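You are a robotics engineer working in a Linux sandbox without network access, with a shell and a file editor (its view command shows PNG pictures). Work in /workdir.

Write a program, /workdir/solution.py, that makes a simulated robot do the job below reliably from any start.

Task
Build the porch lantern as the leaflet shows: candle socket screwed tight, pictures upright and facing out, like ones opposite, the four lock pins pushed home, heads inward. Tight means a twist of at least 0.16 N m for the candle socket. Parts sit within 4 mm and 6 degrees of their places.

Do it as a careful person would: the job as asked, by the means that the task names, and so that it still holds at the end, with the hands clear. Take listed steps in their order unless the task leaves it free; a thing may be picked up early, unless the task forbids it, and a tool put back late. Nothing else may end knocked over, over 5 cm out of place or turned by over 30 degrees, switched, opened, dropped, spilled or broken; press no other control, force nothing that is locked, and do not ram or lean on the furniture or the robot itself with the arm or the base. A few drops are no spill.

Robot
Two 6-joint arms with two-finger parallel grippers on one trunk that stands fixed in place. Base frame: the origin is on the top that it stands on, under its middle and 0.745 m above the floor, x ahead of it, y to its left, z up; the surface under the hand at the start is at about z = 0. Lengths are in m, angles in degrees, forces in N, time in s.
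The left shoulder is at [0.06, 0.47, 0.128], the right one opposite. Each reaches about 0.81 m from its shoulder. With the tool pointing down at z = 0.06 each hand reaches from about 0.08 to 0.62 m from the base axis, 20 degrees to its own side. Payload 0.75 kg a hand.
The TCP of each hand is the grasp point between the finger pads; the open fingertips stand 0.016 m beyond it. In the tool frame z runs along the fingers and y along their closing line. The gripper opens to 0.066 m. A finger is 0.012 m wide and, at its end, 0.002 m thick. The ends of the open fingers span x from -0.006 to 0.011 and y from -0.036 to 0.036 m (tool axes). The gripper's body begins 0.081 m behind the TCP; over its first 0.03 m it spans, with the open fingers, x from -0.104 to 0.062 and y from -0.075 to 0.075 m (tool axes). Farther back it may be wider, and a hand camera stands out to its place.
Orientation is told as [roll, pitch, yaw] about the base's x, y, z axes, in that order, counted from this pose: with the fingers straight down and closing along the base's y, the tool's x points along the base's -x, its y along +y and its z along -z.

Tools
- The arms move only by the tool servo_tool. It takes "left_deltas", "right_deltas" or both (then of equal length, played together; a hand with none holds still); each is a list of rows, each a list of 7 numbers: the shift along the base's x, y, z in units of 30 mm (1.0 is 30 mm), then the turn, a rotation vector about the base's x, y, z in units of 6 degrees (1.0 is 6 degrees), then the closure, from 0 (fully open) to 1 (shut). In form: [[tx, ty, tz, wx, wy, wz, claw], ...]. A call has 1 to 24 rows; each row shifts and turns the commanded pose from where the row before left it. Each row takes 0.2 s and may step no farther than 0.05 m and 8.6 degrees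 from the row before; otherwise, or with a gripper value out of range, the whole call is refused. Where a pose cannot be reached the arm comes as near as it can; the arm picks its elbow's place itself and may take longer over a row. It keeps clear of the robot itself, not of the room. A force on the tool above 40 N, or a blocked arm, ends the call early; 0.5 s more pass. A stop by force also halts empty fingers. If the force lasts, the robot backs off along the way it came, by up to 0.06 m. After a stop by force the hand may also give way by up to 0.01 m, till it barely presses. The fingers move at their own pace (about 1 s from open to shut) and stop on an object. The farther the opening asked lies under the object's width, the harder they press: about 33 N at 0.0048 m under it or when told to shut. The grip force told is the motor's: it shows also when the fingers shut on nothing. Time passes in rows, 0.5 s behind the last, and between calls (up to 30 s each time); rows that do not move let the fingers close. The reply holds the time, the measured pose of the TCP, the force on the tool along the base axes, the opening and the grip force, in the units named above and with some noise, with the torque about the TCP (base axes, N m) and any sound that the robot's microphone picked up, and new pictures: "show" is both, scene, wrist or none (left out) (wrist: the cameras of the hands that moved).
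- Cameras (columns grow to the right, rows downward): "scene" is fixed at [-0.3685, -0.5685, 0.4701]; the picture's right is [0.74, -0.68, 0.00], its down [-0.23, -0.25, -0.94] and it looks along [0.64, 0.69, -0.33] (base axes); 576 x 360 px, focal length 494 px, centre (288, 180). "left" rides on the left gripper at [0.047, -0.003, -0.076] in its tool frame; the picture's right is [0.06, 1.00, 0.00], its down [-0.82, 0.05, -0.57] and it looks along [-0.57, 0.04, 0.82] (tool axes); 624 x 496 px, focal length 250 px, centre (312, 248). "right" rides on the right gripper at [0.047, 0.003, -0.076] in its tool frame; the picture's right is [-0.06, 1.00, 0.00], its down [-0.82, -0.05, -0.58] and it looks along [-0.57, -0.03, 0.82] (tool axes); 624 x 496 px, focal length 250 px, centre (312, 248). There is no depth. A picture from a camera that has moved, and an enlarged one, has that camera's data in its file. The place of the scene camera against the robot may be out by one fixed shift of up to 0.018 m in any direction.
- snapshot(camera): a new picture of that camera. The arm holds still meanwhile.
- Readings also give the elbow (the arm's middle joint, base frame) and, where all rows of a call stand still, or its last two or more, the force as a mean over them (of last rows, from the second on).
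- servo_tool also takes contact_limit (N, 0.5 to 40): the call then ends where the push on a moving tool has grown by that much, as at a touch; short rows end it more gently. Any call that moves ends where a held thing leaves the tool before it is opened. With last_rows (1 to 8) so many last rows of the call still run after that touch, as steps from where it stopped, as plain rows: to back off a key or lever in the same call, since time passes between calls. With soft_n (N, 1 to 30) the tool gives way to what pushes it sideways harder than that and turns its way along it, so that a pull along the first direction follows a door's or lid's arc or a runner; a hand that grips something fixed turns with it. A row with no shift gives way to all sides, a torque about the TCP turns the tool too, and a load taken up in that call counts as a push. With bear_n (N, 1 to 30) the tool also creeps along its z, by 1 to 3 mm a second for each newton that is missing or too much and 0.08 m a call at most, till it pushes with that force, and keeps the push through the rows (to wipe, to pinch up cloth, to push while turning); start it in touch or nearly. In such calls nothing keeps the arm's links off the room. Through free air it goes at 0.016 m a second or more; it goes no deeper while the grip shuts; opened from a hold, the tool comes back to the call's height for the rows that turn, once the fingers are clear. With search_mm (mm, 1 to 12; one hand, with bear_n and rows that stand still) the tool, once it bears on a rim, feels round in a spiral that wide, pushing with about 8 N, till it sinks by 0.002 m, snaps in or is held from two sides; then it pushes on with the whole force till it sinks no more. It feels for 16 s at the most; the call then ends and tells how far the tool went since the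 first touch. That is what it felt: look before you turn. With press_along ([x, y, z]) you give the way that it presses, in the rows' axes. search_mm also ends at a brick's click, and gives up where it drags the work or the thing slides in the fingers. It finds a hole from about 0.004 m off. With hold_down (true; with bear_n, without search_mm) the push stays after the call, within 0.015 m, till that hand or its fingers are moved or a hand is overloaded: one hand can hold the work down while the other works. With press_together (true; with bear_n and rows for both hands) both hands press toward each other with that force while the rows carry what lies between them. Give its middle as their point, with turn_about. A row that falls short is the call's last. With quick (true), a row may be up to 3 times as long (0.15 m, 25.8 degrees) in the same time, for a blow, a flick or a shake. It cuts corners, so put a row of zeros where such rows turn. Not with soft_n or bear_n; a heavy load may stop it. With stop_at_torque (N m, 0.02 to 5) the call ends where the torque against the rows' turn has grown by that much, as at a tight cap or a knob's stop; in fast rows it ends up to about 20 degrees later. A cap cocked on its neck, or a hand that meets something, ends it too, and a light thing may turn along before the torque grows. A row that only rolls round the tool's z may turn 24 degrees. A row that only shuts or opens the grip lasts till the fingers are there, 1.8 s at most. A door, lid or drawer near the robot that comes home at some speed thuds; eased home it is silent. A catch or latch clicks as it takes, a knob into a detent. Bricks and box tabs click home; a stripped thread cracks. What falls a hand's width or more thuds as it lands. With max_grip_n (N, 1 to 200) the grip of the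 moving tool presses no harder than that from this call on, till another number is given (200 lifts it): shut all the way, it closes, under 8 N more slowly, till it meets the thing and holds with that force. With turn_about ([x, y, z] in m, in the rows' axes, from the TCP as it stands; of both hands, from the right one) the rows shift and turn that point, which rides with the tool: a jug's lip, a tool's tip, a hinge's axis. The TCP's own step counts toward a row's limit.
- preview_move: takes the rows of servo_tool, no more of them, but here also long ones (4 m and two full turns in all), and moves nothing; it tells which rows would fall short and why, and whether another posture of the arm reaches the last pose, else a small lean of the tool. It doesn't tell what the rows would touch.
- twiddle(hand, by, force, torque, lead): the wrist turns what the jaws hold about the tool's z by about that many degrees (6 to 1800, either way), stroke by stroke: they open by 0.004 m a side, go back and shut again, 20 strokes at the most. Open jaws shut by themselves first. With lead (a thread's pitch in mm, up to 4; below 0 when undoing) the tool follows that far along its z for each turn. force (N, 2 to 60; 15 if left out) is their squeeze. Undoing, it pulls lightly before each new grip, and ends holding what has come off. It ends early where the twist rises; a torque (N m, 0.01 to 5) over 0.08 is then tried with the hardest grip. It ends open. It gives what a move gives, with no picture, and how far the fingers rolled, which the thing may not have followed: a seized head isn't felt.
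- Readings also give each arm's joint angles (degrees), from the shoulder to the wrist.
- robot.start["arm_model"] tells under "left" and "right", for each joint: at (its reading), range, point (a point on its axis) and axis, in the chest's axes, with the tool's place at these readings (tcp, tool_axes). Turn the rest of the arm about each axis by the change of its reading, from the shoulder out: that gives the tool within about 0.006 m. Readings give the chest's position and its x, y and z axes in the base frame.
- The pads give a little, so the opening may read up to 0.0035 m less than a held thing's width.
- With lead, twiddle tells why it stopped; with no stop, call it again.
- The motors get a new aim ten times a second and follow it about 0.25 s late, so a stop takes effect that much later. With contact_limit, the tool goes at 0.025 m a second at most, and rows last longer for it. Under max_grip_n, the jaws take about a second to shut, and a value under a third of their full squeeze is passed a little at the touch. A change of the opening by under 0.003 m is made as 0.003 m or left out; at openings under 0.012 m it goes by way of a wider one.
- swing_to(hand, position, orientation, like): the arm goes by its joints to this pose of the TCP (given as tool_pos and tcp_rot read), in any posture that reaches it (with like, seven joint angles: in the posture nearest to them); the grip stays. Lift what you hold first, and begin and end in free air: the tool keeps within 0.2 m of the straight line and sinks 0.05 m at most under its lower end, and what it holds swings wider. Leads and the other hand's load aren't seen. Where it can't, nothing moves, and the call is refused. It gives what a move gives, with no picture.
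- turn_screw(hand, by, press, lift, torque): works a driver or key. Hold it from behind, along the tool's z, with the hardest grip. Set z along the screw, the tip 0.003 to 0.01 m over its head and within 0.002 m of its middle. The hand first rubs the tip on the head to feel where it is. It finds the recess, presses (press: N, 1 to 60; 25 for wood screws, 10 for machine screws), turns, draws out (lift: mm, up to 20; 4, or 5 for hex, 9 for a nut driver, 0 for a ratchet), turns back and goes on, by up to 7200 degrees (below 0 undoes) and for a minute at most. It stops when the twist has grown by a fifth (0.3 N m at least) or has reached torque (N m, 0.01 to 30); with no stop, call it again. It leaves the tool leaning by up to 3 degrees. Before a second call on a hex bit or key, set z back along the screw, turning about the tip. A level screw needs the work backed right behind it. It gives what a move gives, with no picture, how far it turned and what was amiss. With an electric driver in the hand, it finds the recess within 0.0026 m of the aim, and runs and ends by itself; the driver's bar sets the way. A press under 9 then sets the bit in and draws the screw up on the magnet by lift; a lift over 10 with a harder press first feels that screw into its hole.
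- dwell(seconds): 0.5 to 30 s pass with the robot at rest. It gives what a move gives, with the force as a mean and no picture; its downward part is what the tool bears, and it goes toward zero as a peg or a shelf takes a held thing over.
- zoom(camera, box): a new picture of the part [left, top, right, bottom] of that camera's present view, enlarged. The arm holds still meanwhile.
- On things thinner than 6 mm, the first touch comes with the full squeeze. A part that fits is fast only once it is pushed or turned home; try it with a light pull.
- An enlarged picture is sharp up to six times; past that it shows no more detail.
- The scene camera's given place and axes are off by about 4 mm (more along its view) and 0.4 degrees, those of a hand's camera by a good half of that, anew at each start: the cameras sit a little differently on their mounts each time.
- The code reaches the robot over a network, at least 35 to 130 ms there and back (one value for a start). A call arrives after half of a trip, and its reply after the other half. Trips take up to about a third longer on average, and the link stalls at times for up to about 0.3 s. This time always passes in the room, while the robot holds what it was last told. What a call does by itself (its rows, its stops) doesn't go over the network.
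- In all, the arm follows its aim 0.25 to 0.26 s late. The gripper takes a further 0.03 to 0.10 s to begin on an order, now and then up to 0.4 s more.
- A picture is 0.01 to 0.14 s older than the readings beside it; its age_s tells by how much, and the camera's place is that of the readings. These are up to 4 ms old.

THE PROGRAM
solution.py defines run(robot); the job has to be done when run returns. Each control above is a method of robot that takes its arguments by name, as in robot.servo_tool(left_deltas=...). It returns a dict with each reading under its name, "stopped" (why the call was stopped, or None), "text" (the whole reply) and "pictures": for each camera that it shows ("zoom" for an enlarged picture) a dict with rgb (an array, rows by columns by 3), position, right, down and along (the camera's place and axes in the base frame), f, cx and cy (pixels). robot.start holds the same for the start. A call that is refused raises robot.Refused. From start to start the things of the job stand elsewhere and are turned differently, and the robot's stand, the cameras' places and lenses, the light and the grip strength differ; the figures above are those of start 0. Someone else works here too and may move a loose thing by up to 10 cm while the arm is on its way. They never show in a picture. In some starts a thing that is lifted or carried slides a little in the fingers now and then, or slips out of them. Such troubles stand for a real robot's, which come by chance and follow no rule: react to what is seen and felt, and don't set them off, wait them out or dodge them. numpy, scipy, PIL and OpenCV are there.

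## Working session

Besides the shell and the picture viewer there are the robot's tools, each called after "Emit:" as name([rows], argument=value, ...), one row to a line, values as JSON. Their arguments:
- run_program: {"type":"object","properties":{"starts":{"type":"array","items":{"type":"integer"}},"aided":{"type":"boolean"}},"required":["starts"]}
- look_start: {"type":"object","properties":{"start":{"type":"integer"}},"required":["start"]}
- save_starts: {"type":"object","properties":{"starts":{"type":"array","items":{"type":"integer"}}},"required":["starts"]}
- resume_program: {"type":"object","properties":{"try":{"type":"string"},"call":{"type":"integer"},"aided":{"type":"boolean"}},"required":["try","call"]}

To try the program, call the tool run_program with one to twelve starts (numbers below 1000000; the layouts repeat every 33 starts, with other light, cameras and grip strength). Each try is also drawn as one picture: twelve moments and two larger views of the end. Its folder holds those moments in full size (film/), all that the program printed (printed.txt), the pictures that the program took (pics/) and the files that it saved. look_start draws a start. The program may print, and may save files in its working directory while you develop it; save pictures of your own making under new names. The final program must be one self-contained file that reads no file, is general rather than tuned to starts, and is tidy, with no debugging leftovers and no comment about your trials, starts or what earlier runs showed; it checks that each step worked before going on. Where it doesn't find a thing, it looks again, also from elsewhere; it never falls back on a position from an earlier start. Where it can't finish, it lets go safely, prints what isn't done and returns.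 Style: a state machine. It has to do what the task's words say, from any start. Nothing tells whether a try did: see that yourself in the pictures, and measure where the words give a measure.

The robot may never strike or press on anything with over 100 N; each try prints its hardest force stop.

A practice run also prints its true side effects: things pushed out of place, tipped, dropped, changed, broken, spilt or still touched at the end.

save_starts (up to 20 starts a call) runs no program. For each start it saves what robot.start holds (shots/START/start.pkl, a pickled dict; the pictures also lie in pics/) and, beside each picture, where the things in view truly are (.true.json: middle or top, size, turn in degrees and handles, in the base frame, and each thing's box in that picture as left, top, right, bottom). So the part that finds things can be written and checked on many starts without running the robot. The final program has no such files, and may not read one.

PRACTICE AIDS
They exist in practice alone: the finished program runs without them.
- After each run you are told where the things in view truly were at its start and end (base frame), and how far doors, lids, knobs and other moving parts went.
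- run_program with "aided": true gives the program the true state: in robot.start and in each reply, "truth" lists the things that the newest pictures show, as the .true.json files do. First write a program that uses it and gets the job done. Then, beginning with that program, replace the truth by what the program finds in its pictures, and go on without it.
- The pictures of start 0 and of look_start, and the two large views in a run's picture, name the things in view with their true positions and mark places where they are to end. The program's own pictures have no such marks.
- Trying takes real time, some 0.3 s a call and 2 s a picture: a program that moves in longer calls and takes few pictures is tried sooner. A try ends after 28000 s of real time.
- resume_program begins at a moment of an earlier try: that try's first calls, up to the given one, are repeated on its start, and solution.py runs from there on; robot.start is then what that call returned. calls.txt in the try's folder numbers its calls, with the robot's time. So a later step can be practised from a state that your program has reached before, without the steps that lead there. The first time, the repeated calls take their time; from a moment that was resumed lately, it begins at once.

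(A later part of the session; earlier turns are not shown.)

```bash
cd /workdir; cat dev/lg.sh; cat src/g_plan.py; sed -n 262,352p src/z_job.py
```

```text
#!/bin/bash
# lg.sh RUN from to pattern width
d=/workdir/runs/$1; [ -d $d ] || d=$(ls -d /workdir/runs/$1*|head -1)
awk -F'[[ ]' -v a=${2:-0} -v b=${3:-99999} '$2>=a && $2<=b' $d/log.txt | grep -E "${4:-.}" | uniq | cut -c1-${5:-260}
# ---------------------------------------------------------------- keeping clear

TRAVEL_MARGIN = 14 * MM
FAR = 35 * MM
OUTSIDE_HEIGHT = 0.27
TALLEST = 0.215
RETREATS = ((0, 0.03), (0, 0.07), (0, 0.12), (0, 0.18), (0.03, 0), (0.06, 0.02), (0.12, 0.04))
FOLDING = np.array([0, -0.25, 0.2, 0, -0.05, 0])


class Room:
    """What one arm has to keep clear of, as points on the surfaces."""

    def __init__(self, arm, skip=(), extra=(), slack=0.0):
        world = arm.world
        self.arm, self.floor, self.area = arm, world.floor - slack, world.area
        self.overreach = min(arm.room(arm.joints), 0) - 1.5 * DEG
        solids = world.solids([arm, arm.held, *skip]) + [(*solid, None) for solid in extra]
        solids += [(other.shoulder.local, PEDESTAL, None) for other in world.arms]
        clouds = [np.c_[apply(where, shape.skin),
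                        np.full(len(shape.skin), 12 * MM if isinstance(owner, Arm) else 0)]
                  for where, shape, owner in solids]
        self.cloud = np.vstack(clouds)
        self.pedestal = np.arange(len(self.cloud)) >= sum(len(cloud) for cloud in clouds[:-2])

    @staticmethod
    def distance(where, shape, cloud):
        local = (cloud[:, :3] - where[:3, 3]) @ where[:3, :3]
        near = (np.abs(local - shape.centre) < shape.half + FAR).all(1)
        return (shape.distance(local[near]) - cloud[near, 3]).min() if near.any() else FAR

    def gap(self, where, shape, cloud):
        """The gap to the things, to the floor and to what may stand outside the work area."""
        corners = apply(where, shape.corners)
        inside = np.minimum(corners[:, :2] - self.area[0], self.area[1] - corners[:, :2]).min(1)
        return min(self.distance(where, shape, cloud), corners[:, 2].min() - self.floor,
                   np.maximum(inside + TRAVEL_MARGIN, corners[:, 2] - OUTSIDE_HEIGHT).min())

    def clearance(self, joints, opening=None, load=None):
        """The least gap round the arm and a load (shape, pose in the tool); negative if none."""
        arm = self.arm
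        if arm.room(joints) < self.overreach:
            return -1.0
        solids = arm.solids(joints, opening)
        tool = solids[2][0]
        near = self.cloud[((self.cloud[:, :3] - tool[:3, 3]) ** 2).sum(1) < 0.28 ** 2]
        gaps = [self.gap(*solids[0], near), self.gap(*solids[1], near),
                self.gap(*solids[2], near) - 5 * MM,
                self.distance(*solids[3], self.cloud[~self.pedestal]) - 10 * MM,
                apply(solids[3][0], FOREARM_LINK.corners)[:, 2].min() - self.floor - 10 * MM,
                self.distance(*solids[4], self.cloud[~self.pedestal & (self.cloud[:, 2] > 0.15)]) - 10 * MM]
        if load:
            gaps.append(self.gap(tool @ load[1], load[0], near))
        return min(gaps)

    def free_roll(self, sense, opening):
        """How far the last joint can turn one way."""
        joints, step = self.arm.joints.copy(), np.r_[np.zeros(5), sense * 6 * DEG]
        while abs(joints[5] + step[5]) < 160 * DEG or joints[5] * sense < 0:
            if self.clearance(joints + step, opening) < 6 * MM:
                break
            joints += step
        return joints[5] - self.arm.joints[5]

    def route(self, goal, start=None):
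        """Joint angles from the present ones to a goal, round everything in the way."""
        arm = self.arm
        start = arm.joints if start is None else start
        load = arm.held and (arm.held.shape, arm.held.local)
        ends = [(arm.pose_at(joints), self.clearance(joints, load=load)) for joints in (start, goal)]

        def passable(joints):
            tool = arm.pose_at(joints)
            if load and tilt_of(tool @ load[1]) > 0.4 + max(tilt_of(end @ load[1]) for end, _ in ends):
                return False
            aways = [(max(norm(tool[:3, 3] - end[:3, 3]) - 0.03, 0), gap) for end, gap in ends]
            need = min(margin, *(gap - 1.5 * MM + min(0.2 + 30 * away ** 2, 0.8) * away for away, gap in aways))
            return self.clearance(joints, load=load) >= need

        nodes = [start, goal] + [arm.joints_for(raised(end @ pose(-UP * back), height))
                                 for end, _ in ends for back, height in RETREATS]
        blocked, cleared, tested = set(), set(), 2
        for margin in np.linspace(TRAVEL_MARGIN, 0.6 * TRAVEL_MARGIN, 11):
            nodes[tested:] = [joints for joints in nodes[tested:] if arm.room(joints) > 0 and passable(joints)]
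            tested, scaled = len(nodes), np.array(nodes) * JOINT_LEVERS
            lengths = norm(scaled[:, None] - scaled, axis=2) + 0.01
            for _ in range(200):
                for leg in blocked:
                    lengths[leg] = np.inf
                chain, length = cheapest_chain(lengths)
                if length == np.inf:
                    break
                for a, b in [leg for leg in zip(chain, chain[1:]) if leg not in cleared]:
                    steps = joint_line(nodes[a], nodes[b])
                    if not all(passable(steps[k]) for k in RANDOM.permutation(len(steps) - 1)):
                        blocked.add((a, b))
                        break
                    cleared.add((a, b))
                else:
                    return [nodes[index] for index in chain[1:]]
            for joints, (end, _) in zip((start, goal), ends):
                for _ in range(8):
                    place = blend(ends[0][0], ends[1][0], RANDOM.random())[:3, 3] + RANDOM.normal(0, 0.08, 3)
                    place[2] = RANDOM.uniform(0.15, 0.42)
                    nodes.append(arm.joints_for(pose(place, rot_z(RANDOM.normal(0, 1)) @ end[:3, :3])))
                    nodes.append(joints + RANDOM.normal(FOLDING, 0.1) * RANDOM.uniform(0.3, 2))
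        raise StepFailed(f'no free way for the {arm.name} arm')


JOINT_LEVERS = np.array([0.55, 0.5, 0.45, 0.25, 0.3, 0.12])


def joint_line(start, end):
    count = int(norm((end - start) * JOINT_LEVERS) / 0.016) + 1
    return [start + (end - start) * (k + 1) / count for k in range(count)]


def cheapest_chain(costs):
    """The cheapest way from the first node of a cost matrix to the second, and its cost."""
    total, before = dijkstra(np.where(np.isfinite(costs), costs + 1e-6, 0), indices=0, return_predecessors=True)
    chain = [1]
    while np.isfinite(total[1]) and chain[0] != 0:
        chain.insert(0, int(before[chain[0]]))
    return chain, total[1]


def travel(arm, joints):
    """Takes an arm through free air to joint angles."""
    arm.anchor()
    chain = [arm.joints] + Room(arm).route(joints)
    path = [step for a, b in zip(chain, chain[1:]) for step in joint_line(a, b)[::-2][::-1]]
    stopped = arm.follow(path + path[-1:], pace=0.025 if arm.held else 0.04)
    if stopped:
        raise StepFailed(f'the {arm.name} arm was stopped on its way: {stopped}')
    if norm(arm.pose()[:3, 3] - arm.pose_at(joints)[:3, 3]) > 6 * MM:
        arm.follow([joints])


        if 'survey' not in self.passed or not all(body.known for body in (self.base, self.holder, *self.parts)):
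            return 'survey'
        bodies, seats = self.next_step()
        started = [body for body in self.parts if body.seat and not body.fast]
        held = [arm.held for arm in self.world.arms if arm.held]
        self.move = None if held or started else self.room_making_move()
        if self.move:
            return 'approach'
        if started:
            seat = started[0].seat
            self.move = Planner(self.world, started[:1], [seat], self.noise()).finish(seat, seat.shortfall(started[0]))
        elif not bodies:
            return 'inspect'
        elif bodies[0].shape is POST and not all(post.votes.any() for post in bodies):
            return 'study_posts'
        elif bodies[0] in self.panels and not self.panel_seats:
            return 'study_panels'
        else:
            self.move = plan_move(self.world, held or bodies, seats, self.noise())
        if not self.move:
            for body in started:
                body.agreement = 0.0
            raise StepFailed(f'no grip brings the {(started or bodies)[0].name} to its place')
        return 'carry' if held else 'approach'

    # ------------------------------------------------------------ taking a part

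    def approach(self):
        """Brings the open hand to the part, and looks at it twice on the way."""
        body, arm, grip = self.move.body, self.move.arm, self.move.grip
        if self.other(arm).held is not body:
            self.park(self.other(arm))
        arm.set_opening(min(grip.width + SPARE, WIDEST))
        for back in (70 * MM, STANDOFF):
            before = body.pose()
            joints = arm.joints_for(drawn_back(before @ grip.pose, back))
            if back > STANDOFF and Room(arm).clearance(joints) < 10 * MM:
                continue
            travel(arm, joints)
            if not any(body in self.eyes.look(arm.camera, [body], margin=margin) for margin in (0.025, 0.08)):
                body.miss()
                raise StepFailed(f'the {body.name} is not where it was')
            if body.shape is POST and self.eyes.orient(body) or norm(difference(before, body.pose())[:3]) > 12 * MM:
                raise StepFailed(f'the {body.name} does not stand as planned')
        return 'pinch' if isinstance(grip, Pinch) else 'grasp'

    def reach_in(self):
        """Moves the open fingers round the part."""
        arm, goal = self.move.arm, self.move.body.pose() @ self.move.grip.pose
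        if arm.advance(goal, apply(goal, [PINCH]), goal[:3, 2], 3.5 * MM, patience=12 * MM) > 3 * MM:
            arm.shift(-goal[:3, 2] * STANDOFF)
            raise StepFailed(f'the fingers did not get round the {self.move.body.name}')

    def grasp(self):
        """Closes the fingers on the part and takes it from where it is."""
        body, arm, grip = self.move.body, self.move.arm, self.move.grip
        self.reach_in()
        arm.set_opening(0)
        if abs(arm.opening + 1.2 * MM - grip.width) > 1.8 * MM:
            self.back_off(arm, grip.width + SPARE)
            raise StepFailed(f'the fingers did not close on the {body.name}')
        giver = self.other(arm)
        body.origin = (body.parent, body.local, body.sunk, body.slack) if body.sunk else None
        take_in_hand(body, arm, grip)
        if body is self.base:
            return 'drag'
        if body.seat:
            return 'screw' if body is self.socket else 'press'
        if giver.held:
            self.back_off(giver, giver.grip.width + SPARE)
            self.park(giver)
            self.eyes.look(arm.camera, [body])
            return 'choose'
        self.eyes.look(arm.camera, [body])
        arm.shift((body.pose()[:3, 2] if body.sunk else UP) * (body.sunk + HOVER))
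        body.sunk = 0.0
        body.loosen(body.slack / 16)
        self.eyes.look(arm.camera, [body])
        return 'carry'

    def drag(self):
        """Slides the base over the table by its stud, with the finger tips resting on it."""
        self.move.arm.shift((self.move.seat.home() - self.base.pose())[:3, 3] * (1, 1, 0) - 1.5 * MM * UP)
        self.passed.add(self.base)
        return 'release'

    def carry(self):
        """Takes the part to just before its seat, or to where the other hand is to take it."""
        body, arm, seat = self.move.body, self.move.arm, self.move.seat
        self.park(self.other(arm))
        travel(arm, arm.joints_for((seat.home() if self.move.then else seat.waiting()) @ inverse(body.local)))
```

```bash
cd /workdir; cat src/i_grips.py
```

```text
# ---------------------------------------------------------------- grips and seats

PINCH = np.array([2.5, 0, 10]) * MM
SPARE = 14 * MM
GRIPPED = spread([1.5, 0.9, 1.5], [1, 1.5, 1])
SLIDING = spread([4, 1.2, 4], [2, 5, 2])
LEANS = (0, 8, 16, 24, 32, 40, 48, 56, -8, -16, -24, -32, -40)
SQUARE = (0, 90, 180, 270)
ROUND = tuple(range(0, 360, 30))


class Grip:
    """The tool's pose in a part's frame when the fingers pinch a point of it."""

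    def __init__(self, point, heading, lean, width, cost=0.0, pinch=PINCH):
        rotation = tool_rotation(heading * DEG, lean * DEG)
        self.pose = pose(np.array(point) * MM - rotation @ pinch, rotation)
        self.lean, self.width = lean, width * MM
        self.cost = cost + 0.6 * (lean / 60) ** 2 + 0.25 * (lean < 0)

    def suits(self, shape):
        points = apply(inverse(self.pose), shape.skin)
        return PALM.distance(points).min() > 6 * MM and all(
            FINGER.distance(apply(inverse(finger), points)).min() > MM
            for finger in finger_poses(self.width + 8 * MM))


def low_point(lean, gap):
    """Height of the pinch at which the finger tips keep a gap over the ground."""
    return gap + 6 * (np.cos(lean * DEG) + abs(np.sin(lean * DEG)))


def all_grips():
    grips = {
        BASE: [Grip((0, 0, BASE_TOP + low_point(lean, 1.5)), heading, lean, 8) for heading in ROUND for lean in LEANS],
        SOCKET: [Grip((0, 0, 23), heading, lean, 42, pinch=PINCH * (0, 0, 1))
                 for heading in ROUND for lean in LEANS],
        CANDLE: [Grip((0, 0, 41), heading, lean, 34) for heading in ROUND for lean in LEANS],
        POST: [Grip((0, 0, height), heading, lean, 22, cost) for heading in SQUARE for lean in LEANS + (64,)
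               for height, cost in ((126, 0), (105, 0.1), (80, 0.2))],
        PANEL: [Grip((x, 0, PANEL_HEIGHT - 7), heading, lean, 5, abs(x) / 90) for heading in (0, 180)
                for lean in LEANS + (64, 72, 80, -48, -56) for x in (0, -17, 17, -34, 34)],
        FRAME: [Grip((0, 0, low_point(lean, 2.5)), heading, lean, 24) for heading in (0, 180) for lean in LEANS],
        PIN: [Grip((x, 0, low_point(lean, 3.5)), heading, lean, 12, cost) for heading in (0, 180)
              for lean in LEANS for x, cost in ((-7.5, 0), (-10.5, 0.4))],
    }
    grips[PIN] += [Grip((-6.9, 0, low_point(lean, 7.5)), heading, lean, 14, 0.3)
                   for heading in (90, 270) for lean in LEANS]
    grips[PANEL] += [Grip((side * 47, 0, height), 90 + side * 90, lean, 5, 0.2) for side in (-1, 1)
                     for height in (130, 100, 65) for lean in (30, 45, 60, 75, 90)]
    return {shape: [grip for grip in found if grip.suits(shape)] for shape, found in grips.items()}


GRIPS = all_grips()


def take_in_hand(body, arm, grip):
    """Notes that the fingers hold a part; their pads centre and square it, but let it slide between them."""
    pads = grip.pose @ pose(PINCH)
    offset = difference(arm.pose() @ pose(PINCH), body.pose() @ pads) * (1, 0, 1, 0, 1, 0)
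    axes = adjoint(pads)
    body.put(arm.tool, arm.pose() @ pose(PINCH) @ small_pose(offset) @ inverse(pads),
             *(axes @ covariance @ axes.T for covariance in (GRIPPED, SLIDING)))
    arm.held, arm.grip = body, grip


class Seat:
    """A place for a part: its pose on a parent, and the way in.

    The part first touches `depth` before it is home. Each pair holds a point of the part, a mate,
    and the point of the mate that the first one has to meet there.
    """

    def __init__(self, parent, local, depth=0, pairs=(), play=1.0, way=-UP, lead_in=0):
        self.parent, self.local, self.way, self.body = parent, local, np.array(way, float), None
        self.depth, self.play, self.lead_in = depth * MM, play * MM, lead_in * MM
        self.keys = np.array([key for key, _, _ in pairs], float).reshape(-1, 3) * MM
        self.mates = [mate for _, mate, _ in pairs]
        self.marks = np.array([mark for _, _, mark in pairs], float).reshape(-1, 3) * MM

    def home(self):
        return self.local if self.parent is None else self.parent.pose() @ self.local

    def targets(self):
        return np.array([apply(mate.pose(), mark) for mate, mark in zip(self.mates, self.marks)])

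    def entry(self, gap):
        """The part's pose a gap before the first touch, in line with its mates as they stand."""
        where = self.home() @ pose(-self.way * self.depth)
        if self.mates:
            targets = apply(inverse(where), self.targets())
            keys, spans = self.keys - self.keys.mean(0), targets - targets.mean(0)
            twist = rot_z(np.arctan2(np.cross(keys, spans)[:, 2].sum(), (keys * spans).sum() + 1e-9))
            where = where @ pose(targets.mean(0) - twist @ self.keys.mean(0), twist)
        return where @ pose(-self.way * gap)

    def waiting(self):
        """The part's pose while it is lined up, clear of everything."""
        if self.way[2]:
            return self.entry(self.lead_in + HOVER)
        return raised(self.entry(HOVER / 2), HOVER / 2)

    def path(self, gap):
        """Like `entry`, but past the first touch it leads over to the home pose."""
        if gap >= 0 or not self.depth:
            return self.entry(gap)
        return blend(self.entry(0), self.home(), -gap / self.depth)

    def across(self):
        return np.eye(3) - np.outer(self.way, self.way)

    def heading(self):
        return self.home()[:3, :3] @ self.way

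    def shortfall(self, body):
        """How far a part still has to go along the way in."""
        return (self.home() - body.pose())[:3, 3] @ self.heading()

    def depth_doubt(self, body):
        """The standard deviation of the shortfall."""
        return np.sqrt(self.way @ body.world.doubt(self.parent, body)[:3, :3] @ self.way)

    def doubt(self, body):
        """The standard deviation of the sideways miss where it is largest, as a vector along that miss."""
        worst = np.zeros(3)
        for key, mate in zip(self.keys, self.mates):
            rows = self.across() @ adjoint(pose(-key))[:3]
            values, axes = np.linalg.eigh(rows @ body.world.doubt(mate, body) @ rows.T)
            worst = max(worst, axes[:, -1] * np.sqrt(values[-1]), key=norm)
        return body.pose()[:3, :3] @ worst


def turned(angle, position):
    return pose(rotation=rot_z(angle * DEG)) @ pose(np.array(position) * MM)


def socket_seats(base):
    return [Seat(base, turned(yaw, (0, 0, BASE_TOP)), STUD_TOP - BASE_TOP,
                 [((0, 0, 0), base, (0, 0, STUD_TOP))], 0.8) for yaw in ROUND]


def candle_seats(socket):
    return [Seat(socket, turned(yaw, (0, 0, SOCKET_FLOOR)), SOCKET_HEIGHT - SOCKET_FLOOR,
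                 [((0, 0, 0), socket, (0, 0, SOCKET_HEIGHT))], 1.2) for yaw in ROUND]


def post_seat(base, corner):
    return Seat(base, turned(90 * corner, (-PITCH, -PITCH, BASE_TOP)), POST_FOOT,
                [((0, 0, -POST_FOOT), base, (*CORNERS[corner], BASE_TOP))], 1.0)


def panel_seat(base, posts, side):
    pairs = [((-PANEL_HALF_WIDTH, 0, 0), posts[side], (7, 0, POST_BODY)),
             ((PANEL_HALF_WIDTH, 0, 0), posts[(side + 1) % 4], (0, 7, POST_BODY))]
    return Seat(base, turned(90 * side, (0, -PITCH, BASE_TOP)), POST_BODY, pairs, 0.6,
                lead_in=POST_TOP - POST_BODY)


def frame_seat(base, posts, quarter):
    pairs = [((*corner, 0), posts[(index + quarter) % 4], (0, 0, POST_TOP))
             for index, corner in enumerate(CORNERS)]
    return Seat(base, turned(90 * quarter, (0, 0, BASE_TOP + POST_BODY)), POST_TOP - POST_BODY, pairs, 1.0)


def pin_seat(post):
    floor = POST_BODY + FRAME_THICKNESS
    return Seat(post, turned(180, (-6, 0, floor)), 26, [((26, 0, 3), post, (6, 0, floor + 3.6))], 0.7,
                (1, 0, 0))


# ---------------------------------------------------------------- choosing the way to move a part

HOVER = 16 * MM
STANDOFF = 25 * MM
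LOOSE = 8 * MM
SHORT_STOPS = {PANEL: np.arange(0, 60, 8) * MM, PIN: np.array([0, 12, 17]) * MM}
HAND_GAP = 25 * MM
RELAY_COST = 0.6
PINCHED = 25.8 * MM
EASY_REACH = 0.56
LONGEST_DRAG = 0.11
FEWEST_GRIPS = 8


class Pinch(Grip):
    """A grip on the head of a started pin and on the far side of its tenon."""

    def __init__(self, heading, lean, out):
        super().__init__((out / MM / 2 - 0.9, 0, low_point(lean, 8.5)), heading, lean, (PINCHED + out) / MM)


class Move:
    """One arm's share in bringing a part on: its grip, and the seat where it lets go.

    The hand opens `short` before the part is home, or once the hand of the move `then` has it.
    """

    def __init__(self, body, arm, grip, seat=None, short=0.0, then=None):
        self.body, self.arm, self.grip, self.seat = body, arm, grip, seat
        self.short, self.then = short, then


def strain(arm, tools):
    """Cost of reaching a series of tool poses; infinite where one is out of reach."""
    tools = np.array(tools)
    least = arm.room(arm.joints_for(tools)).min(0)
    cost = 2 * np.maximum(0, 1 - least / (14 * DEG)) ** 2 + norm(tools[0][..., :3, 3] - arm.nominal[:3, 3], axis=-1)
    return np.where(least > 0.5 * DEG, cost, np.inf)[()]


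def crowding(room, stations):
    """Cost of the narrowest gap round the hand at a series of tool poses, each with its opening."""
    least = FAR
    for tool, opening in stations:
        least = min(least, room.clearance(room.arm.joints_for(tool), opening))
        if least < 2.5 * MM:
            return np.inf
    return max(0, 1 - least / (12 * MM))


def drawn_back(tool, distance=STANDOFF):
    return tool @ pose(-UP * distance)


def take_cost(room, grip, where, lift):
    """Cost of gripping a part at a pose and lifting it."""
    tool, opening = where @ grip.pose, grip.width + SPARE
    cost = strain(room.arm, [tool, drawn_back(tool), raised(tool, lift)])
    return cost + crowding(room, [(tool, opening), (drawn_back(tool), opening)]) if cost < np.inf else cost


def cheapest(options):
    return min(options, key=lambda option: option[0])


def nearest_arm(arms, point):
    return min(arms, key=lambda arm: norm(arm.nominal[:3, 3] - point))


def hand_gap(first, second):
    """The room between two hands on one part."""
    hands = [[(grip.pose @ finger, FINGER) for finger in finger_poses(grip.width + SPARE)] + [(grip.pose, PALM)]
             for grip in (first, second)]
    return min(shape.distance(apply(inverse(where) @ frame, other.skin)).min()
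               for (where, shape), (frame, other) in itertools.product(*hands))


class Planner:
    """Finds the chain of grips that brings one of some like parts into one of some seats.

    A hold is an arm with a grip. Tall parts change holds in the air, the others on the table.
    After failures, some noise on the costs makes the next try a different one.
    """

    def __init__(self, world, bodies, seats, noise=0.0):
        self.world, self.bodies, self.seats, self.shape = world, bodies, seats, bodies[0].shape
        self.holds, self.noise = list(itertools.product(world.arms, GRIPS[self.shape])), noise
        self.awkwardness = np.array([grip.cost for _, grip in self.holds]) + noise * RANDOM.random(len(self.holds))
        self.rooms = {(arm, body): Room(arm, [body, *world.arms], slack=7 * MM)
                      for arm in world.arms for body in bodies}
        self.in_air = self.shape in (POST, PANEL)
        self.shorts = SHORT_STOPS.get(self.shape, np.zeros(1))

    def leave_cost(self, arm, grip, seat, shorts, via):
        """Cost of moving a part from a pose into its seat, and how early the hand best lets go."""
        home, opening, best = seat.home(), grip.width + LOOSE, (np.inf, 0.0)
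        if self.shape is SOCKET and seat.parent and grip.lean:
            return best
        effort = strain(arm, [via @ grip.pose, home @ grip.pose, drawn_back(home @ grip.pose)])
        for short in shorts:
            cost, tool = effort + short / (30 * MM), home @ pose(-seat.way * short) @ grip.pose
            if cost < best[0]:
                cost += crowding(self.rooms[arm, self.bodies[0]], [
                    (tool, opening), (tool, grip.width), (drawn_back(tool), opening), (via @ grip.pose, opening)])
                best = min(best, (cost, short))
        return best

    def beginning(self, arm, grip):
        """The cheapest way to get a part into a hold: its cost and the part."""
        for holder in self.world.arms:
            if holder.held:
                return 0.0 if holder is arm and holder.grip is grip else np.inf, holder.held
        return cheapest((take_cost(self.rooms[arm, body], grip, body.pose(), body.sunk + HOVER), body)
                        for body in self.bodies)

    def endings(self, seat):
        """For each hold the cost of going on into a seat, how early the hand lets go, and the seat."""
        shorts, waiting = self.shorts, seat.waiting()
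        if self.shape is PIN and not (seat.parent and self.finish(seat, shorts[-1])):
            shorts = shorts[:1]
        return [(*self.leave_cost(arm, grip, seat, shorts, waiting), seat) for arm, grip in self.holds]

    def finish(self, seat, out):
        """The best move for a part that stands some way out of its seat, or None."""
        out = max(out, 0)
        body, where, options = self.bodies[0], seat.home() @ pose(-seat.way * out), [(np.inf, None)]
        for (arm, grip), awkwardness in zip(self.holds, self.awkwardness):
            cost = take_cost(self.rooms[arm, body], grip, where, 0.0) + awkwardness
            if cost < cheapest(options)[0]:
                more, short = self.leave_cost(arm, grip, seat, self.shorts[self.shorts < max(out - LOOSE, MM)], where)
                options.append((cost + more, Move(body, arm, grip, seat, short)))
        for arm, heading, lean in itertools.product(self.world.arms, (90, 270), LEANS) if self.shape is PIN else ():
            grip = Pinch(heading, lean, out)
            cost = take_cost(self.rooms[arm, body], grip, where, 0.0) + grip.cost + self.noise * RANDOM.random()
            options.append((cost, Move(body, arm, grip, seat)))
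        return cheapest(options)[1]

    def relay_places(self):
        """Poses of the part at which it can change holds."""
        if self.in_air:
            turns = [rot_z(yaw * DEG) @ rot_y(tilt * DEG) for yaw in range(0, 360, 15) for tilt in (0, 25, -25, 50, -50)]
            return np.array([pose(spot - rotation @ self.shape.centre, rotation) for rotation in turns
                             for spot in lattice((0.18, 0.26, 0.34), (-0.12, 0, 0.12), (0.17, 0.24, 0.31))])
        spots = free_spots(self.rooms[self.world.arms[0], self.bodies[0]], self.shape.radius)
        return np.array([pose(spot, rot_z(yaw * DEG)) for spot in spots for yaw in ROUND]).reshape(-1, 4, 4)

    def relay_costs(self, places):
        """The cost of each hold at each place, and the least cost of changing from each hold to each."""
        reach = np.array([strain(arm, [places @ grip.pose, drawn_back(places @ grip.pose, 2 * STANDOFF)])
                          for arm, grip in self.holds], np.float32)
        reach += 0.3 * (1 - places[:, 2, 2])
        changes = np.array([(reach[:, row < np.inf] + row[row < np.inf]).min(1, initial=np.inf) for row in reach])
        if self.in_air:
            sides = np.array([arm.side for arm, _ in self.holds])
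            changes[sides[:, None] == sides] = np.inf
            for point, least in (((0, 0, 0.01), 0.055), ((0, 0, -0.12), 0.2)):
                points = np.array([apply(grip.pose, point) for _, grip in self.holds])
                changes[norm(points[:, None] - points, axis=2) < least] = np.inf
        return reach, changes / 2 + RELAY_COST

    def relay_fits(self, body, where, giving, taking):
        """Whether both holds have room at a place."""
        if not self.in_air:
            return sum(take_cost(self.rooms[arm, body], grip, where, HOVER) for arm, grip in (giving, taking)) < 3.5
        (giver, first), (taker, second) = giving, taking
        joints = giver.joints_for(where @ first.pose)
        if self.rooms[giver, body].clearance(joints, first.width, (self.shape, inverse(first.pose))) < 22 * MM:
            return False
        room = Room(taker, [body, *self.world.arms], giver.solids(joints, first.width))
        return all(room.clearance(taker.joints_for(drawn_back(where @ second.pose, back)),
                                  second.width + SPARE) > 18 * MM for back in (0, 2 * STANDOFF))

    def relay_place(self, body, places, reach, first, second):
        """A place with room for the change between two holds, or None."""
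        giving, taking = self.holds[first], self.holds[second]
        if self.in_air and hand_gap(giving[1], taking[1]) < HAND_GAP:
            return None
        costs = reach[first] + reach[second]
        ranked = np.argsort(costs)[:min((costs < np.inf).sum(), 150)]
        tried = np.unique((np.linspace(0, 1, 14) ** 2 * (len(ranked) - 1)).astype(int))
        return next((place for place in places[ranked[tried]] if self.relay_fits(body, place, giving, taking)), None)

    def relayed_chain(self, costs, starts):
        """The cheapest chain whose changes of hold all have a place: its holds, its cost and those places."""
        places, found = self.relay_places(), {}
        reach, changes = self.relay_costs(places)
        costs = costs.copy()
        costs[2:, 2:] = changes + self.awkwardness
        for _ in range(600):
            chain, cost = cheapest_chain(costs)
            holds = [node - 2 for node in chain[1:-1]]
            for pair in zip(holds, holds[1:]):
                if pair not in found:
                    found[pair] = self.relay_place(starts[holds[0]][1], places, reach, *pair)
                if found[pair] is None:
                    costs[pair[0] + 2, pair[1] + 2] = np.inf
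                    break
            else:
                return cost, holds, found
        return np.inf, [], found

    def best(self):
        """The cost of the best chain, and its first move; None if there is none."""
        starts = [self.beginning(*hold) for hold in self.holds]
        ends = [cheapest(options) for options in zip(*map(self.endings, self.seats))]
        costs = np.full((len(self.holds) + 2,) * 2, np.inf)
        costs[0, 2:] = [start[0] for start in starts] + self.awkwardness
        costs[2:, 1] = [end[0] for end in ends]
        chain, cost = cheapest_chain(costs)
        holds, places = [node - 2 for node in chain[1:-1]], {}
        if cost > costs[0].min() + costs[:, 1].min() + RELAY_COST + 0.4:
            cost, holds, places = cheapest([(cost, holds, places), self.relayed_chain(costs, starts)])
        if not holds:
            return cost, None
        body, (_, short, seat) = starts[holds[0]][1], ends[holds[0]]
        if len(holds) == 1:
            return cost, Move(body, *self.holds[holds[0]], seat, short)
        then = Move(body, *self.holds[holds[1]]) if self.in_air else None
        return cost, Move(body, *self.holds[holds[0]], Seat(None, places[holds[0], holds[1]]), then=then)


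def free_spots(room, radius):
    """Places on the table with room for a thing of some size."""
    low = room.cloud[room.cloud[:, 2] < 0.2, :2]
    return [spot for spot in lattice(np.arange(0.12, 0.5, 0.04), np.arange(-0.28, 0.5, 0.04), [0])
            if norm(low - spot[:2], axis=1).min() > radius + 0.03]


def set_down(arm):
    """Lowers what a hand holds to a free place on the table, as nearly upright as may be."""
    body, room = arm.held, Room(arm)
    spots = sorted(free_spots(room, min(body.shape.radius, 0.06)), key=lambda spot: norm(spot - body.middle()))
    for tilt, spot, yaw in itertools.product((0, 45, -45, 90, -90), spots, ROUND):
        rotation = rot_z(yaw * DEG) @ rot_x(tilt * DEG)
        height = HOVER - (body.shape.corners @ rotation[2]).min()
        joints = arm.joints_for(pose(spot + UP * height, rotation) @ inverse(body.local))
        if arm.room(joints) > 5 * DEG and room.clearance(joints, load=(body.shape, body.local)) > TRAVEL_MARGIN:
            travel(arm, joints)
            arm.shift(-UP * (body.corners()[:, 2].min() + MM))
            return
    raise StepFailed(f'there is no place to set the {body.name} down')


def building_place(world, base, movable):
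    """The pose, near the base's own, at which the arms reach all its corners; small things may have to make way."""
    shoulders = np.array([arm.nominal[:2, 3] for arm in world.arms])
    solids = world.solids([base, *world.arms])
    clouds = [apply(where, shape.skin) for where, shape, _ in solids]
    small = np.array([owner in movable for _, _, owner in solids])

    def gaps(shift):
        back = inverse(pose(shift) @ base.pose())
        return np.array([LANTERN.distance(apply(back, cloud)).min() for cloud in clouds])

    def farness(shift):
        corners = apply(pose(shift) @ base.pose(), rectangle(PITCH, PITCH, 0) * MM)[:, None, :2]
        reaches = norm(corners - shoulders, axis=2)
        return max(reaches.min(1).max(), EASY_REACH) + 0.4 * max(reaches[:, 0].max() - EASY_REACH - 0.04, 0) \
            + 0.15 * norm(shift)
    heights = np.array([cloud[:, 2].max() for cloud in clouds])
    needed = np.minimum(gaps(np.zeros(3)) - 2 * MM, np.clip(heights / 3, 18 * MM, 60 * MM))
    best = (farness(np.zeros(3)) - 20 * MM, np.zeros(3))
    for shift in lattice(*[np.arange(-LONGEST_DRAG, LONGEST_DRAG, 0.01)] * 2, [0]):
        if 0.02 < norm(shift) < LONGEST_DRAG and farness(shift) < best[0]:
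            barring = (gaps(shift) < needed) | (np.min([gaps(shift * k / 4) for k in (1, 2, 3)], 0) < 12 * MM)
            if not barring[~small].any():
                best = cheapest([best, (farness(shift) + 12 * MM * barring.sum(), shift)])
    return pose(best[1]) @ base.pose()


def plan_clearing(world, body, future, used_up):
    """A move that takes a small part from where future solids would hit it or shut it in; else None."""
    rooms = [Room(arm, [body, *used_up, *world.arms], future, 7 * MM) for arm in world.arms]

    def gap(where):
        return min(shape.distance(apply(inverse(frame) @ where, body.shape.skin)).min() for frame, shape in future)

    def suits(where, count):
        costs = (take_cost(room, grip, where, HOVER) for room in rooms for grip in GRIPS[body.shape])
        return gap(where) > 10 * MM and len(list(itertools.islice(filter(np.isfinite, costs), count))) == count
    if gap(body.pose()) > 0.15 or suits(body.pose(), FEWEST_GRIPS):
        return None
    spots = free_spots(Room(world.arms[0], [body, *world.arms]), body.shape.radius + 0.02)
    spots.sort(key=lambda spot: abs(norm(spot - nearest_arm(world.arms, body.middle()).nominal[:3, 3]) - 0.42)
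               - min(gap(pose(spot)), 0.14))
    places = (pose(spot, rot_z(yaw * DEG)) for spot in spots for yaw in (0, 60, 120, 180, 240, 300))
    roomy = (place for place in places if suits(place, 2 * FEWEST_GRIPS))
    seats = [Seat(None, place) for place in itertools.islice(roomy, 6)]
    return Planner(world, [body], seats).best()[1] if seats else None


def plan_move(world, bodies, seats, noise):
    """The next move for some like parts; far seats come first, since filled near ones bar the way."""
    groups = [seats]
    if bodies[0].shape in (POST, PIN):
        arm = nearest_arm(world.arms, np.mean([seat.home()[:3, 3] for seat in seats], 0) + bodies[0].middle())
        groups = [[seat] for seat in sorted(seats, key=lambda seat: -norm((seat.home() - arm.nominal)[:3, 3]))]
    moves = (Planner(world, bodies, group, noise).best()[1] for group in groups)
    return next(filter(None, moves), None)
```

```bash
cd /workdir; for k in 41 76 182; do echo == $k; grep -n "FAILED\|MOVE\|PLAN" runs/036_start$k/log.txt | tail -32 | cut -c1-260 | head -20; done
```

```text
== 41
446:[569 p92 865s] MOVE post0 left grip68 lean0 [ -2.   0. 136.] -> [266.  24.  34.] short0
499:[632 p100 947s] PLAN 0.8 post2 left grip102 lean0 [ -0.  -2. 136.] -> [390. 141.  34.] short0 2s
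501:[632 p100 947s] MOVE post2 left grip102 lean0 [ -0.  -2. 136.] -> [390. 141.  34.] short0
553:[690 p108 1019s] PLAN 0.8 post1 left grip68 lean0 [ -2.   0. 136.] -> [269. 144.  34.] short0 1s
555:[690 p108 1019s] MOVE post1 left grip68 lean0 [ -2.   0. 136.] -> [269. 144.  34.] short0
617:[774 p120 1142s] PLAN 1.1 frame left grip0 lean0 [ 2.  0. 19.] -> [327.  82. 174.] short0 0s
618:[774 p120 1142s] PLAN 1.1 frame left grip0 lean0 [ 2.  0. 19.] -> [327.  82. 174.] short0 0s
620:[774 p120 1142s] PLAN 4.1 panel3 right grip188 lean45 [ 52.  -0. 139.] -> [267.  84.  34.] short56 7s
622:[774 p120 1142s] MOVE panel3 right grip188 lean45 [ 52.  -0. 139.] -> [267.  84.  34.] short56
689:[877 p139 1268s] PLAN 5.3 panel0 right grip133 lean-16 [-39.   0. 141.] -> [180.   0. 100.] short0 THEN panel0 left grip188 lean45 [ 52.  -0. 139.] -> None short0 6s
691:[877 p139 1268s] MOVE panel0 right grip133 lean-16 [-39.   0. 141.] -> [180.   0. 100.] short0 THEN panel0 left grip188 lean45 [ 52.  -0. 139.] -> None short0
707:[903 p144 1323s] MOVE panel0 left grip188 lean45 [ 52.  -0. 139.] -> None short0
721:[929 p147 1359s] PLAN 3.1 panel0 left grip188 lean45 [ 52.  -0. 139.] -> [388.  80.  34.] short56 5s
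777:[999 p163 1446s] PLAN 4.7 panel2 right grip187 lean30 [ 50.  -0. 140.] -> [180.   0. 100.] short0 THEN panel2 left grip163 lean-48 [-26.   0. 137.] -> None short0 9s
779:[999 p163 1446s] MOVE panel2 right grip187 lean30 [ 50.  -0. 140.] -> [180.   0. 100.] short0 THEN panel2 left grip163 lean-48 [-26.   0. 137.] -> None short0
797:[1031 p169 1500s] MOVE panel2 left grip163 lean-48 [-26.   0. 137.] -> None short0
811:[1056 p172 1536s] PLAN 3.0 panel2 left grip163 lean-48 [-26.   0. 137.] -> [326.  22.  34.] short48 7s
813:[1057 p172 1544s] FAILED carry no free way for the left arm
816:[1059 p172 1552s] PLAN 3.3 panel2 left grip163 lean-48 [-26.   0. 137.] -> [326.  22.  34.] short48 8s
818:[1060 p172 1562s] FAILED carry no free way for the left arm
== 76
462:[575 p104 884s] MOVE post1 left grip68 lean0 [ -2.   0. 136.] -> [273. 155.  34.] short0
526:[657 p117 1005s] PLAN 1.2 frame left grip21 lean-8 [-4.  0. 19.] -> [329.  91. 174.] short0 0s
527:[657 p117 1005s] PLAN 1.2 frame left grip21 lean-8 [-4.  0. 19.] -> [329.  91. 174.] short0 0s
529:[657 p117 1005s] PLAN 4.7 panel3 right grip187 lean30 [ 50.  -0. 140.] -> [180.   0. 100.] short0 THEN panel3 left grip146 lean-40 [-25.   0. 138.] -> None short0 6s
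531:[657 p117 1005s] MOVE panel3 right grip187 lean30 [ 50.  -0. 140.] -> [180.   0. 100.] short0 THEN panel3 left grip146 lean-40 [-25.   0. 138.] -> None short0
548:[688 p123 1048s] MOVE panel3 left grip146 lean-40 [-25.   0. 138.] -> None short0
562:[714 p126 1083s] PLAN 2.5 panel3 left grip146 lean-40 [-25.   0. 138.] -> [269.  95.  34.] short40 5s
626:[797 p147 1171s] PLAN 5.4 panel0 right grip89 lean0 [-37.   0. 142.] -> [ 180. -120.  100.] short0 THEN panel0 left grip189 lean60 [ 54.  -0. 137.] -> None short0 5s
628:[797 p147 1171s] MOVE panel0 right grip89 lean0 [-37.   0. 142.] -> [ 180. -120.  100.] short0 THEN panel0 left grip189 lean60 [ 54.  -0. 137.] -> None short0
642:[825 p151 1215s] FAILED carry no free way for the right arm
645:[827 p151 1232s] PLAN 5.5 panel0 right grip89 lean0 [-37.   0. 142.] -> [ 180. -120.  100.] short0 THEN panel0 left grip189 lean60 [ 54.  -0. 137.] -> None short0 5s
651:[833 p153 1254s] MOVE panel0 left grip189 lean60 [ 54.  -0. 137.] -> None short0
666:[859 p156 1291s] PLAN 3.6 panel0 left grip189 lean60 [ 54.  -0. 137.] -> [389.  86.  34.] short56 5s
727:[943 p173 1406s] PLAN 4.7 panel2 right grip187 lean30 [ 50.  -0. 140.] -> [180.   0. 100.] short0 THEN panel2 left grip163 lean-48 [-26.   0. 137.] -> None short0 8s
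729:[943 p173 1406s] MOVE panel2 right grip187 lean30 [ 50.  -0. 140.] -> [180.   0. 100.] short0 THEN panel2 left grip163 lean-48 [-26.   0. 137.] -> None short0
747:[978 p179 1465s] MOVE panel2 left grip163 lean-48 [-26.   0. 137.] -> None short0
761:[1004 p182 1503s] PLAN 3.0 panel2 left grip163 lean-48 [-26.   0. 137.] -> [325.  31.  34.] short48 8s
763:[1005 p182 1513s] FAILED carry no free way for the left arm
766:[1007 p182 1524s] PLAN 3.1 panel2 left grip163 lean-48 [-26.   0. 137.] -> [325.  31.  34.] short48 10s
768:[1008 p182 1535s] FAILED carry no free way for the left arm
== 182
170:[239 p64 431s] MOVE socket left grip143 lean0 [ 0.  0. 33.] -> [294.  50.  34.] short0
268:[454 p79 750s] PLAN 1.0 candle right grip28 lean16 [-0. -0. 51.] -> [294.  50.  49.] short0 14s
270:[454 p79 750s] MOVE candle right grip28 lean16 [-0. -0. 51.] -> [294.  50.  49.] short0
377:[523 p92 872s] PLAN 1.0 post3 left grip72 lean16 [  0.  -0. 136.] -> [361.  -4.  34.] short0 2s
379:[523 p92 872s] MOVE post3 left grip72 lean16 [  0.  -0. 136.] -> [361.  -4.  34.] short0
431:[579 p100 948s] PLAN 1.0 post0 left grip104 lean8 [ -0.  -1. 136.] -> [241. -16.  34.] short0 2s
433:[579 p100 948s] MOVE post0 left grip104 lean8 [ -0.  -1. 136.] -> [241. -16.  34.] short0
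486:[634 p108 1018s] PLAN 0.9 post2 left grip68 lean0 [ -2.   0. 136.] -> [348. 116.  34.] short0 1s
488:[634 p108 1018s] MOVE post2 left grip68 lean0 [ -2.   0. 136.] -> [348. 116.  34.] short0
540:[692 p116 1093s] PLAN 0.9 post1 left grip34 lean0 [  0.   2. 136.] -> [228. 103.  34.] short0 1s
542:[692 p116 1093s] MOVE post1 left grip34 lean0 [  0.   2. 136.] -> [228. 103.  34.] short0
603:[763 p126 1184s] PLAN 1.0 frame left grip0 lean0 [ 2.  0. 19.] -> [295.  50. 174.] short0 0s
604:[763 p126 1184s] PLAN 1.0 frame left grip0 lean0 [ 2.  0. 19.] -> [295.  50. 174.] short0 0s
606:[763 p126 1184s] PLAN 5.5 panel0 right grip172 lean30 [-50.   0. 140.] -> [180.   0. 100.] short0 THEN panel0 left grip61 lean-40 [ 25.   0. 138.] -> None short0 6s
608:[763 p126 1184s] MOVE panel0 right grip172 lean30 [-50.   0. 140.] -> [180.   0. 100.] short0 THEN panel0 left grip61 lean-40 [ 25.   0. 138.] -> None short0
623:[789 p131 1234s] MOVE panel0 left grip61 lean-40 [ 25.   0. 138.] -> None short0
637:[815 p134 1273s] PLAN 2.5 panel0 left grip61 lean-40 [ 25.   0. 138.] -> [288. 109.  34.] short40 7s
639:[816 p134 1282s] FAILED carry no free way for the left arm
642:[818 p134 1291s] PLAN 2.8 panel0 left grip61 lean-40 [ 25.   0. 138.] -> [288. 109.  34.] short40 8s
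644:[819 p134 1300s] FAILED carry no free way for the left arm
```

```bash
cd /workdir; cat dev/load.py; ls runs/036_start41/*.pkl | grep -v "/w" | tail -22 | head -8;  ls runs/036_start76/s1*.pkl | head -4; ls runs/036_start182/s081*.pkl; cat src/e_arm.py
```

```text
import sys,os
os.chdir('/workdir')
import glob
exec(''.join(open(f).read() for f in sorted(glob.glob('/workdir/src/*.py')))+open('/workdir/dev/dbg.py').read(),globals())
runs/036_start41/s1059_carry.pkl
runs/036_start41/s1059_choose.pkl
runs/036_start41/s1060_recover.pkl
runs/036_start41/s1062_carry.pkl
runs/036_start41/s1062_choose.pkl
runs/036_start41/s1063_recover.pkl
runs/036_start41/s1065_carry.pkl
runs/036_start41/s1065_choose.pkl
runs/036_start76/s1004_carry.pkl
runs/036_start76/s1004_choose.pkl
runs/036_start76/s1005_recover.pkl
runs/036_start76/s1007_carry.pkl
runs/036_start182/s0815_carry.pkl
runs/036_start182/s0815_choose.pkl
runs/036_start182/s0816_recover.pkl
runs/036_start182/s0818_carry.pkl
runs/036_start182/s0818_choose.pkl
runs/036_start182/s0819_recover.pkl
# ---------------------------------------------------------------- the arms

WIDEST = 0.066
PLAY = np.array([0.16, 0.40, 0.37, 0.15, 0.17, 0.10]) * DEG
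BACKLASH = 9 * MM
MOST_STEERING = 14 * MM
FELT_FORCE = 3.0
JOINT_OFFSETS = np.diag((np.array([1.5, 1.5, 1.5, 4, 3, 4]) * DEG) ** 2)
SHOULDER_MOUNT = spread(6, 0.3)
CAMERA_MOUNT = spread(2.5, 0.25)
STRAY = spread(0.4, 0.14)


def camera_pose(data):
    left, _, right = np.linalg.svd(np.array([data['right'], data['down'], data['along']]).T)
    return pose(data['position'], left @ right)


class Arm:
    """One arm: its calibration, its readings and its moves. Joint angles are as they are read."""

    def __init__(self, world, link, name):
        self.world, self.link, self.name = world, link, name
        self.side = 1 if name == 'left' else -1
        self.nominal = pose((0.06, self.side * 0.47, 0.128))
        self.shoulder = Node(world, None, self.nominal, SHOULDER_MOUNT)
        self.linkage = Linkage(world, self.shoulder, JOINT_OFFSETS)
        self.tool = Node(world, self.linkage, np.eye(4), STRAY)
        start = link.robot.start
        self.mount = inverse(self.read_pose(start)) @ camera_pose(start['pictures'][name])
        self.camera = Camera(world, name, self.tool, self.mount, CAMERA_MOUNT, start['pictures'][name])
        self.command = inverse(self.nominal) @ self.read_pose(start)
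        self.closure, self.sag = 0.0, np.zeros(6)
        self.held, self.grip, self.way, self.pushes = None, None, np.zeros(3), []
        self.read(start)
        world.arms.append(self)

    @property
    def joints(self):
        return self.linkage.readings

    def doubt_calibration(self):
        self.shoulder.forget(SHOULDER_MOUNT)
        self.linkage.forget(JOINT_OFFSETS)
        self.tool.forget(STRAY)
        self.camera.forget(CAMERA_MOUNT)
        self.shoulder.local, self.camera.local = self.nominal, self.mount

    def read_pose(self, reply):
        rotation = Rotation.from_euler('xyz', reply[self.name + '_tcp_rot'], degrees=True)
        return pose(reply[self.name + '_tool_pos'], rotation.as_matrix() @ TOOL_DOWN)

    def read(self, reply):
        self.opening = reply[self.name + '_grip_width']
        self.force = np.array(reply[self.name + '_wrist_force'])
        self.torque = np.array(reply[self.name + '_ft_torque'])
        self.stand_at(self.read_pose(reply))

    def stand_at(self, read_pose):
        self.set_joints(solve_joints(inverse(self.nominal) @ read_pose))

    def set_joints(self, joints):
        self.tool.fade(np.exp(-norm(joints - self.joints) / 0.8), STRAY)
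        self.linkage.readings = joints

    def pose(self):
        return self.tool.pose()

    def pose_at(self, joints):
        return self.shoulder.local @ forward(joints + self.linkage.offsets) @ self.tool.local

    def joints_for(self, tool):
        wanted = inverse(self.shoulder.local) @ tool @ inverse(self.tool.local)
        return solve_joints(wanted) - self.linkage.offsets

    def room(self, joints):
        """How far the joints are from their nearest limit; negative beyond it."""
        bend = np.maximum(joints[..., 2] + min(self.linkage.offsets[2], 0) - CRANK, 0)
        wrist = np.sqrt(UPPER ** 2 + FOREARM ** 2 + 2 * UPPER * FOREARM * np.cos(bend))
        return np.minimum(np.minimum(joints - JOINT_LOW, JOINT_HIGH - joints).min(-1), (STRETCH - wrist) / 0.1)

    def solids(self, joints=None, opening=None):
        joints = self.joints if joints is None else joints
        upper, fore, tool = (self.shoulder.local @ link
                             for link in links(joints + self.linkage.offsets))
        tool = tool @ self.tool.local
        fingers = finger_poses(self.opening if opening is None else opening)
        return [(tool @ finger, FINGER) for finger in fingers] + \
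            [(tool, PALM), (fore, FOREARM_LINK), (upper, UPPER_LINK)]

    def row(self, aim):
        """The servo row that takes the commanded pose to an aim; shifts count in 0.1 mm."""
        joints = solve_joints(aim)
        if ((joints < JOINT_STOPS[0]) | (joints > JOINT_STOPS[1])).any():
            aim = forward(np.clip(joints, *JOINT_STOPS))
        shift = (aim[:3, 3] - self.command[:3, 3]).round(4)
        rotation = turn_vector(aim[:3, :3] @ self.command[:3, :3].T)
        self.command = pose(self.command[:3, 3] + shift, aim[:3, :3])
        return [float(value) for value in (*shift / 0.03, *rotation / (6 * DEG), self.closure)]

    def rows(self, aims, pace):
        """Rows through joint aims, none longer than the pace allows."""
        rows, last = [], solve_joints(self.command)
        for aim in np.clip(aims, *JOINT_STOPS):
            step = difference(forward(last), forward(aim))
            count = int(max(norm(step[:3]) / pace, norm(step[3:]) / (pace * 3),
                            np.abs(aim - last).max() / (pace * 3.5))) + 1
            rows += [self.row(forward(last + (aim - last) * (k + 1) / count)) for k in range(count)]
            last = aim
        return rows

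    def send(self, rows, **options):
        """Plays servo rows; gives the reason if they were stopped."""
        for first in range(0, len(rows), 24):
            reply = self.link.call('servo_tool', **{self.name + '_deltas': rows[first:first + 24]},
                                   **options)
            if reply['stopped']:
                self.command = forward(self.joints - self.sag)
                return reply['stopped']
            if 'out of reach' in reply['text']:
                self.anchor()
                return 'out of reach'
        return None

    def follow(self, path, pace=0.03, free=True, **options):
        """Moves through joint angles, leading each joint by its sag and its friction.

        In free air the miss at the end corrects the estimate of the sag.
        """
        aims, last, lead, self.way = [], self.joints, np.zeros(6), np.zeros(3)
        for joints in path:
            moving = np.abs(joints - last) > 0.02 * DEG
            lead = np.where(moving, PLAY * np.sign(joints - last), lead)
            last = np.where(moving, joints, last)
            aims.append(joints + lead - self.sag)
        stopped = self.send(self.rows(aims + aims[-1:], pace), **options)
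        if free and not stopped:
            miss = np.clip(self.joints - path[-1], -0.6 * DEG, 0.6 * DEG)
            self.sag = np.clip(self.sag + 0.5 * miss * (lead != 0), -1.2 * DEG, 1.2 * DEG)
        return stopped

    def anchor(self):
        """Sets the commanded pose anew, to the one that keeps the tool where it is."""
        joints = np.clip(self.joints - self.sag, *JOINT_STOPS)
        read = self.nominal @ forward(joints)
        angles = Rotation.from_matrix(read[:3, :3] @ TOOL_DOWN).as_euler('xyz', degrees=True)
        with contextlib.suppress(Refusal):
            self.link.call('swing_to', hand=self.name, position=read[:3, 3].tolist(), orientation=angles.tolist())
            self.command = forward(joints)

    def advance(self, goal, points, way, step, guided=0.0, patience=10 * MM, most=np.inf):
        """Moves along a way in short steps and steers points that ride on the tool towards their goals.

        Over the last stretch, which is `guided` by the work, small misses are let be. Gives what is left of
        the way, once the tool is there, or has met a force in the last `patience` of its command, or pushes
        by `most` harder than it did when it set out along this way.
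        """
        riding, sent, lefts, steered = apply(inverse(goal), points), [0.0], [], np.zeros(3)
        takeup, self.pushes = (0.0, self.pushes) if way @ self.way > 0.8 else (BACKLASH, [])
        self.way = way

        def stalled():
            forces = self.pushes[-len(sent):]
            pushing = forces[-1] - np.interp(sent[-1] - patience, sent, forces) > FELT_FORCE
            stretch = patience if pushing else 2 * patience
            progress = np.interp(sent[-1] - stretch, sent, lefts) - lefts[-1]
            return sent[-1] - takeup > stretch and progress < 0.15 * stretch

        while True:
            places = apply(self.pose(), riding)
            miss = (points - places).mean(0)
            left = miss @ way
            lefts.append(left)
            self.pushes.append(-self.force @ way)
            jammed = len(self.pushes) > 9 and min(self.pushes[-2:]) > max(np.median(self.pushes[3:8]), FELT_FORCE) + most
            if left < min(step / 3, 1.2 * MM) or jammed or stalled():
                return left
            rotation = shortened(turn_vector(goal @ inverse(self.pose())), (0.25 if left > guided else 1.5) * DEG)
            rotation = limited(0.6 * rotation, 4 * DEG)
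            aside = shortened(miss - left * way, 0 if left > guided else 1.5 * MM)
            steering = limited(steered + limited(0.7 * aside, 5 * MM), MOST_STEERING) - steered
            shift, steered = steering + way * min(step, max(left, 1.5 * MM)), 0.95 * (steered + steering)
            sent.append(sent[-1] + shift @ way)
            shift += np.cross(rotation, self.pose()[:3, 3] - places.mean(0))
            aim = pose(self.command[:3, 3] + shift, turn(rotation) @ self.command[:3, :3])
            if self.send([self.row(aim), self.row(aim)]):
                return left

    def shift(self, offset, step=5 * MM):
        """Moves the tool, and what it holds, straight by an offset, with little drift to the sides."""
        goal = pose(offset) @ self.pose()
        point = goal @ self.held.local if self.held else goal
        return self.advance(goal, point[None, :3, 3], offset / norm(offset), step, patience=20 * MM)

    def relax(self):
        """Takes back what the command lies beyond the tool."""
        self.follow([self.joints], free=False)

    def bear_down(self, depth):
        """Lowers the command under the tool, which then presses with about a newton for each millimetre."""
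        self.relax()
        aim = raised(self.command, -depth)
        self.send([self.row(blend(self.command, aim, 0.5)), self.row(aim)])

    def roll(self, angle, step, **options):
        """Turns the last joint alone, keeping the push of the others."""
        count = int(abs(angle) / step) + 1
        rows = [self.row(self.command @ pose(rotation=rot_z(angle / count))) for _ in range(count)]
        return self.send(rows, **options)

    def twist(self):
        """The torque with which the work resists a turn about the tool's z, as a mean of readings."""
        readings = []
        for _ in range(3):
            self.send([self.row(self.command)] * 2)
            readings.append(-self.torque @ self.pose()[:3, 2])
        return np.mean(readings)

    def close_along(self, wide, narrow, offset):
        """Closes the fingers from one opening to another while the tool shifts."""
        self.set_opening(wide)
        start, count, rows = self.command, int((wide - narrow) / (3.2 * MM)) + 1, []
        for share in np.arange(1, count + 1) / count:
            self.closure = float(1 - (wide + (narrow - wide) * share) / WIDEST)
            rows += [self.row(pose(offset * share) @ start) for _ in range(2)]
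        self.send(rows)

    def set_opening(self, opening, **options):
        self.closure = float(np.clip(1 - opening / WIDEST, 0, 1))
        rows = [[0.0] * 6 + [self.closure]] * 3
        self.link.call('servo_tool', **{self.name + '_deltas': rows}, **options)


class Link:
    """The calls to the robot; each reply brings the arms' readings up to date."""

    def __init__(self, robot, world):
        self.robot, self.world = robot, world

    def call(self, name, **arguments):
        try:
            reply = getattr(self.robot, name)(**arguments)
        except self.robot.Refused as refusal:
            raise Refusal(f'{name} was refused: {refusal}') from refusal
        for arm in self.world.arms:
            if arm.name + '_tool_pos' in reply:
                arm.read(reply)
        for arm in self.world.arms:
            if arm.held and arm.opening < arm.grip.width - 3 * MM:
                body, arm.held = arm.held, None
                body.lose()
                raise StepFailed(f'the {body.name} slipped out of the {arm.name} hand')
        return reply
```

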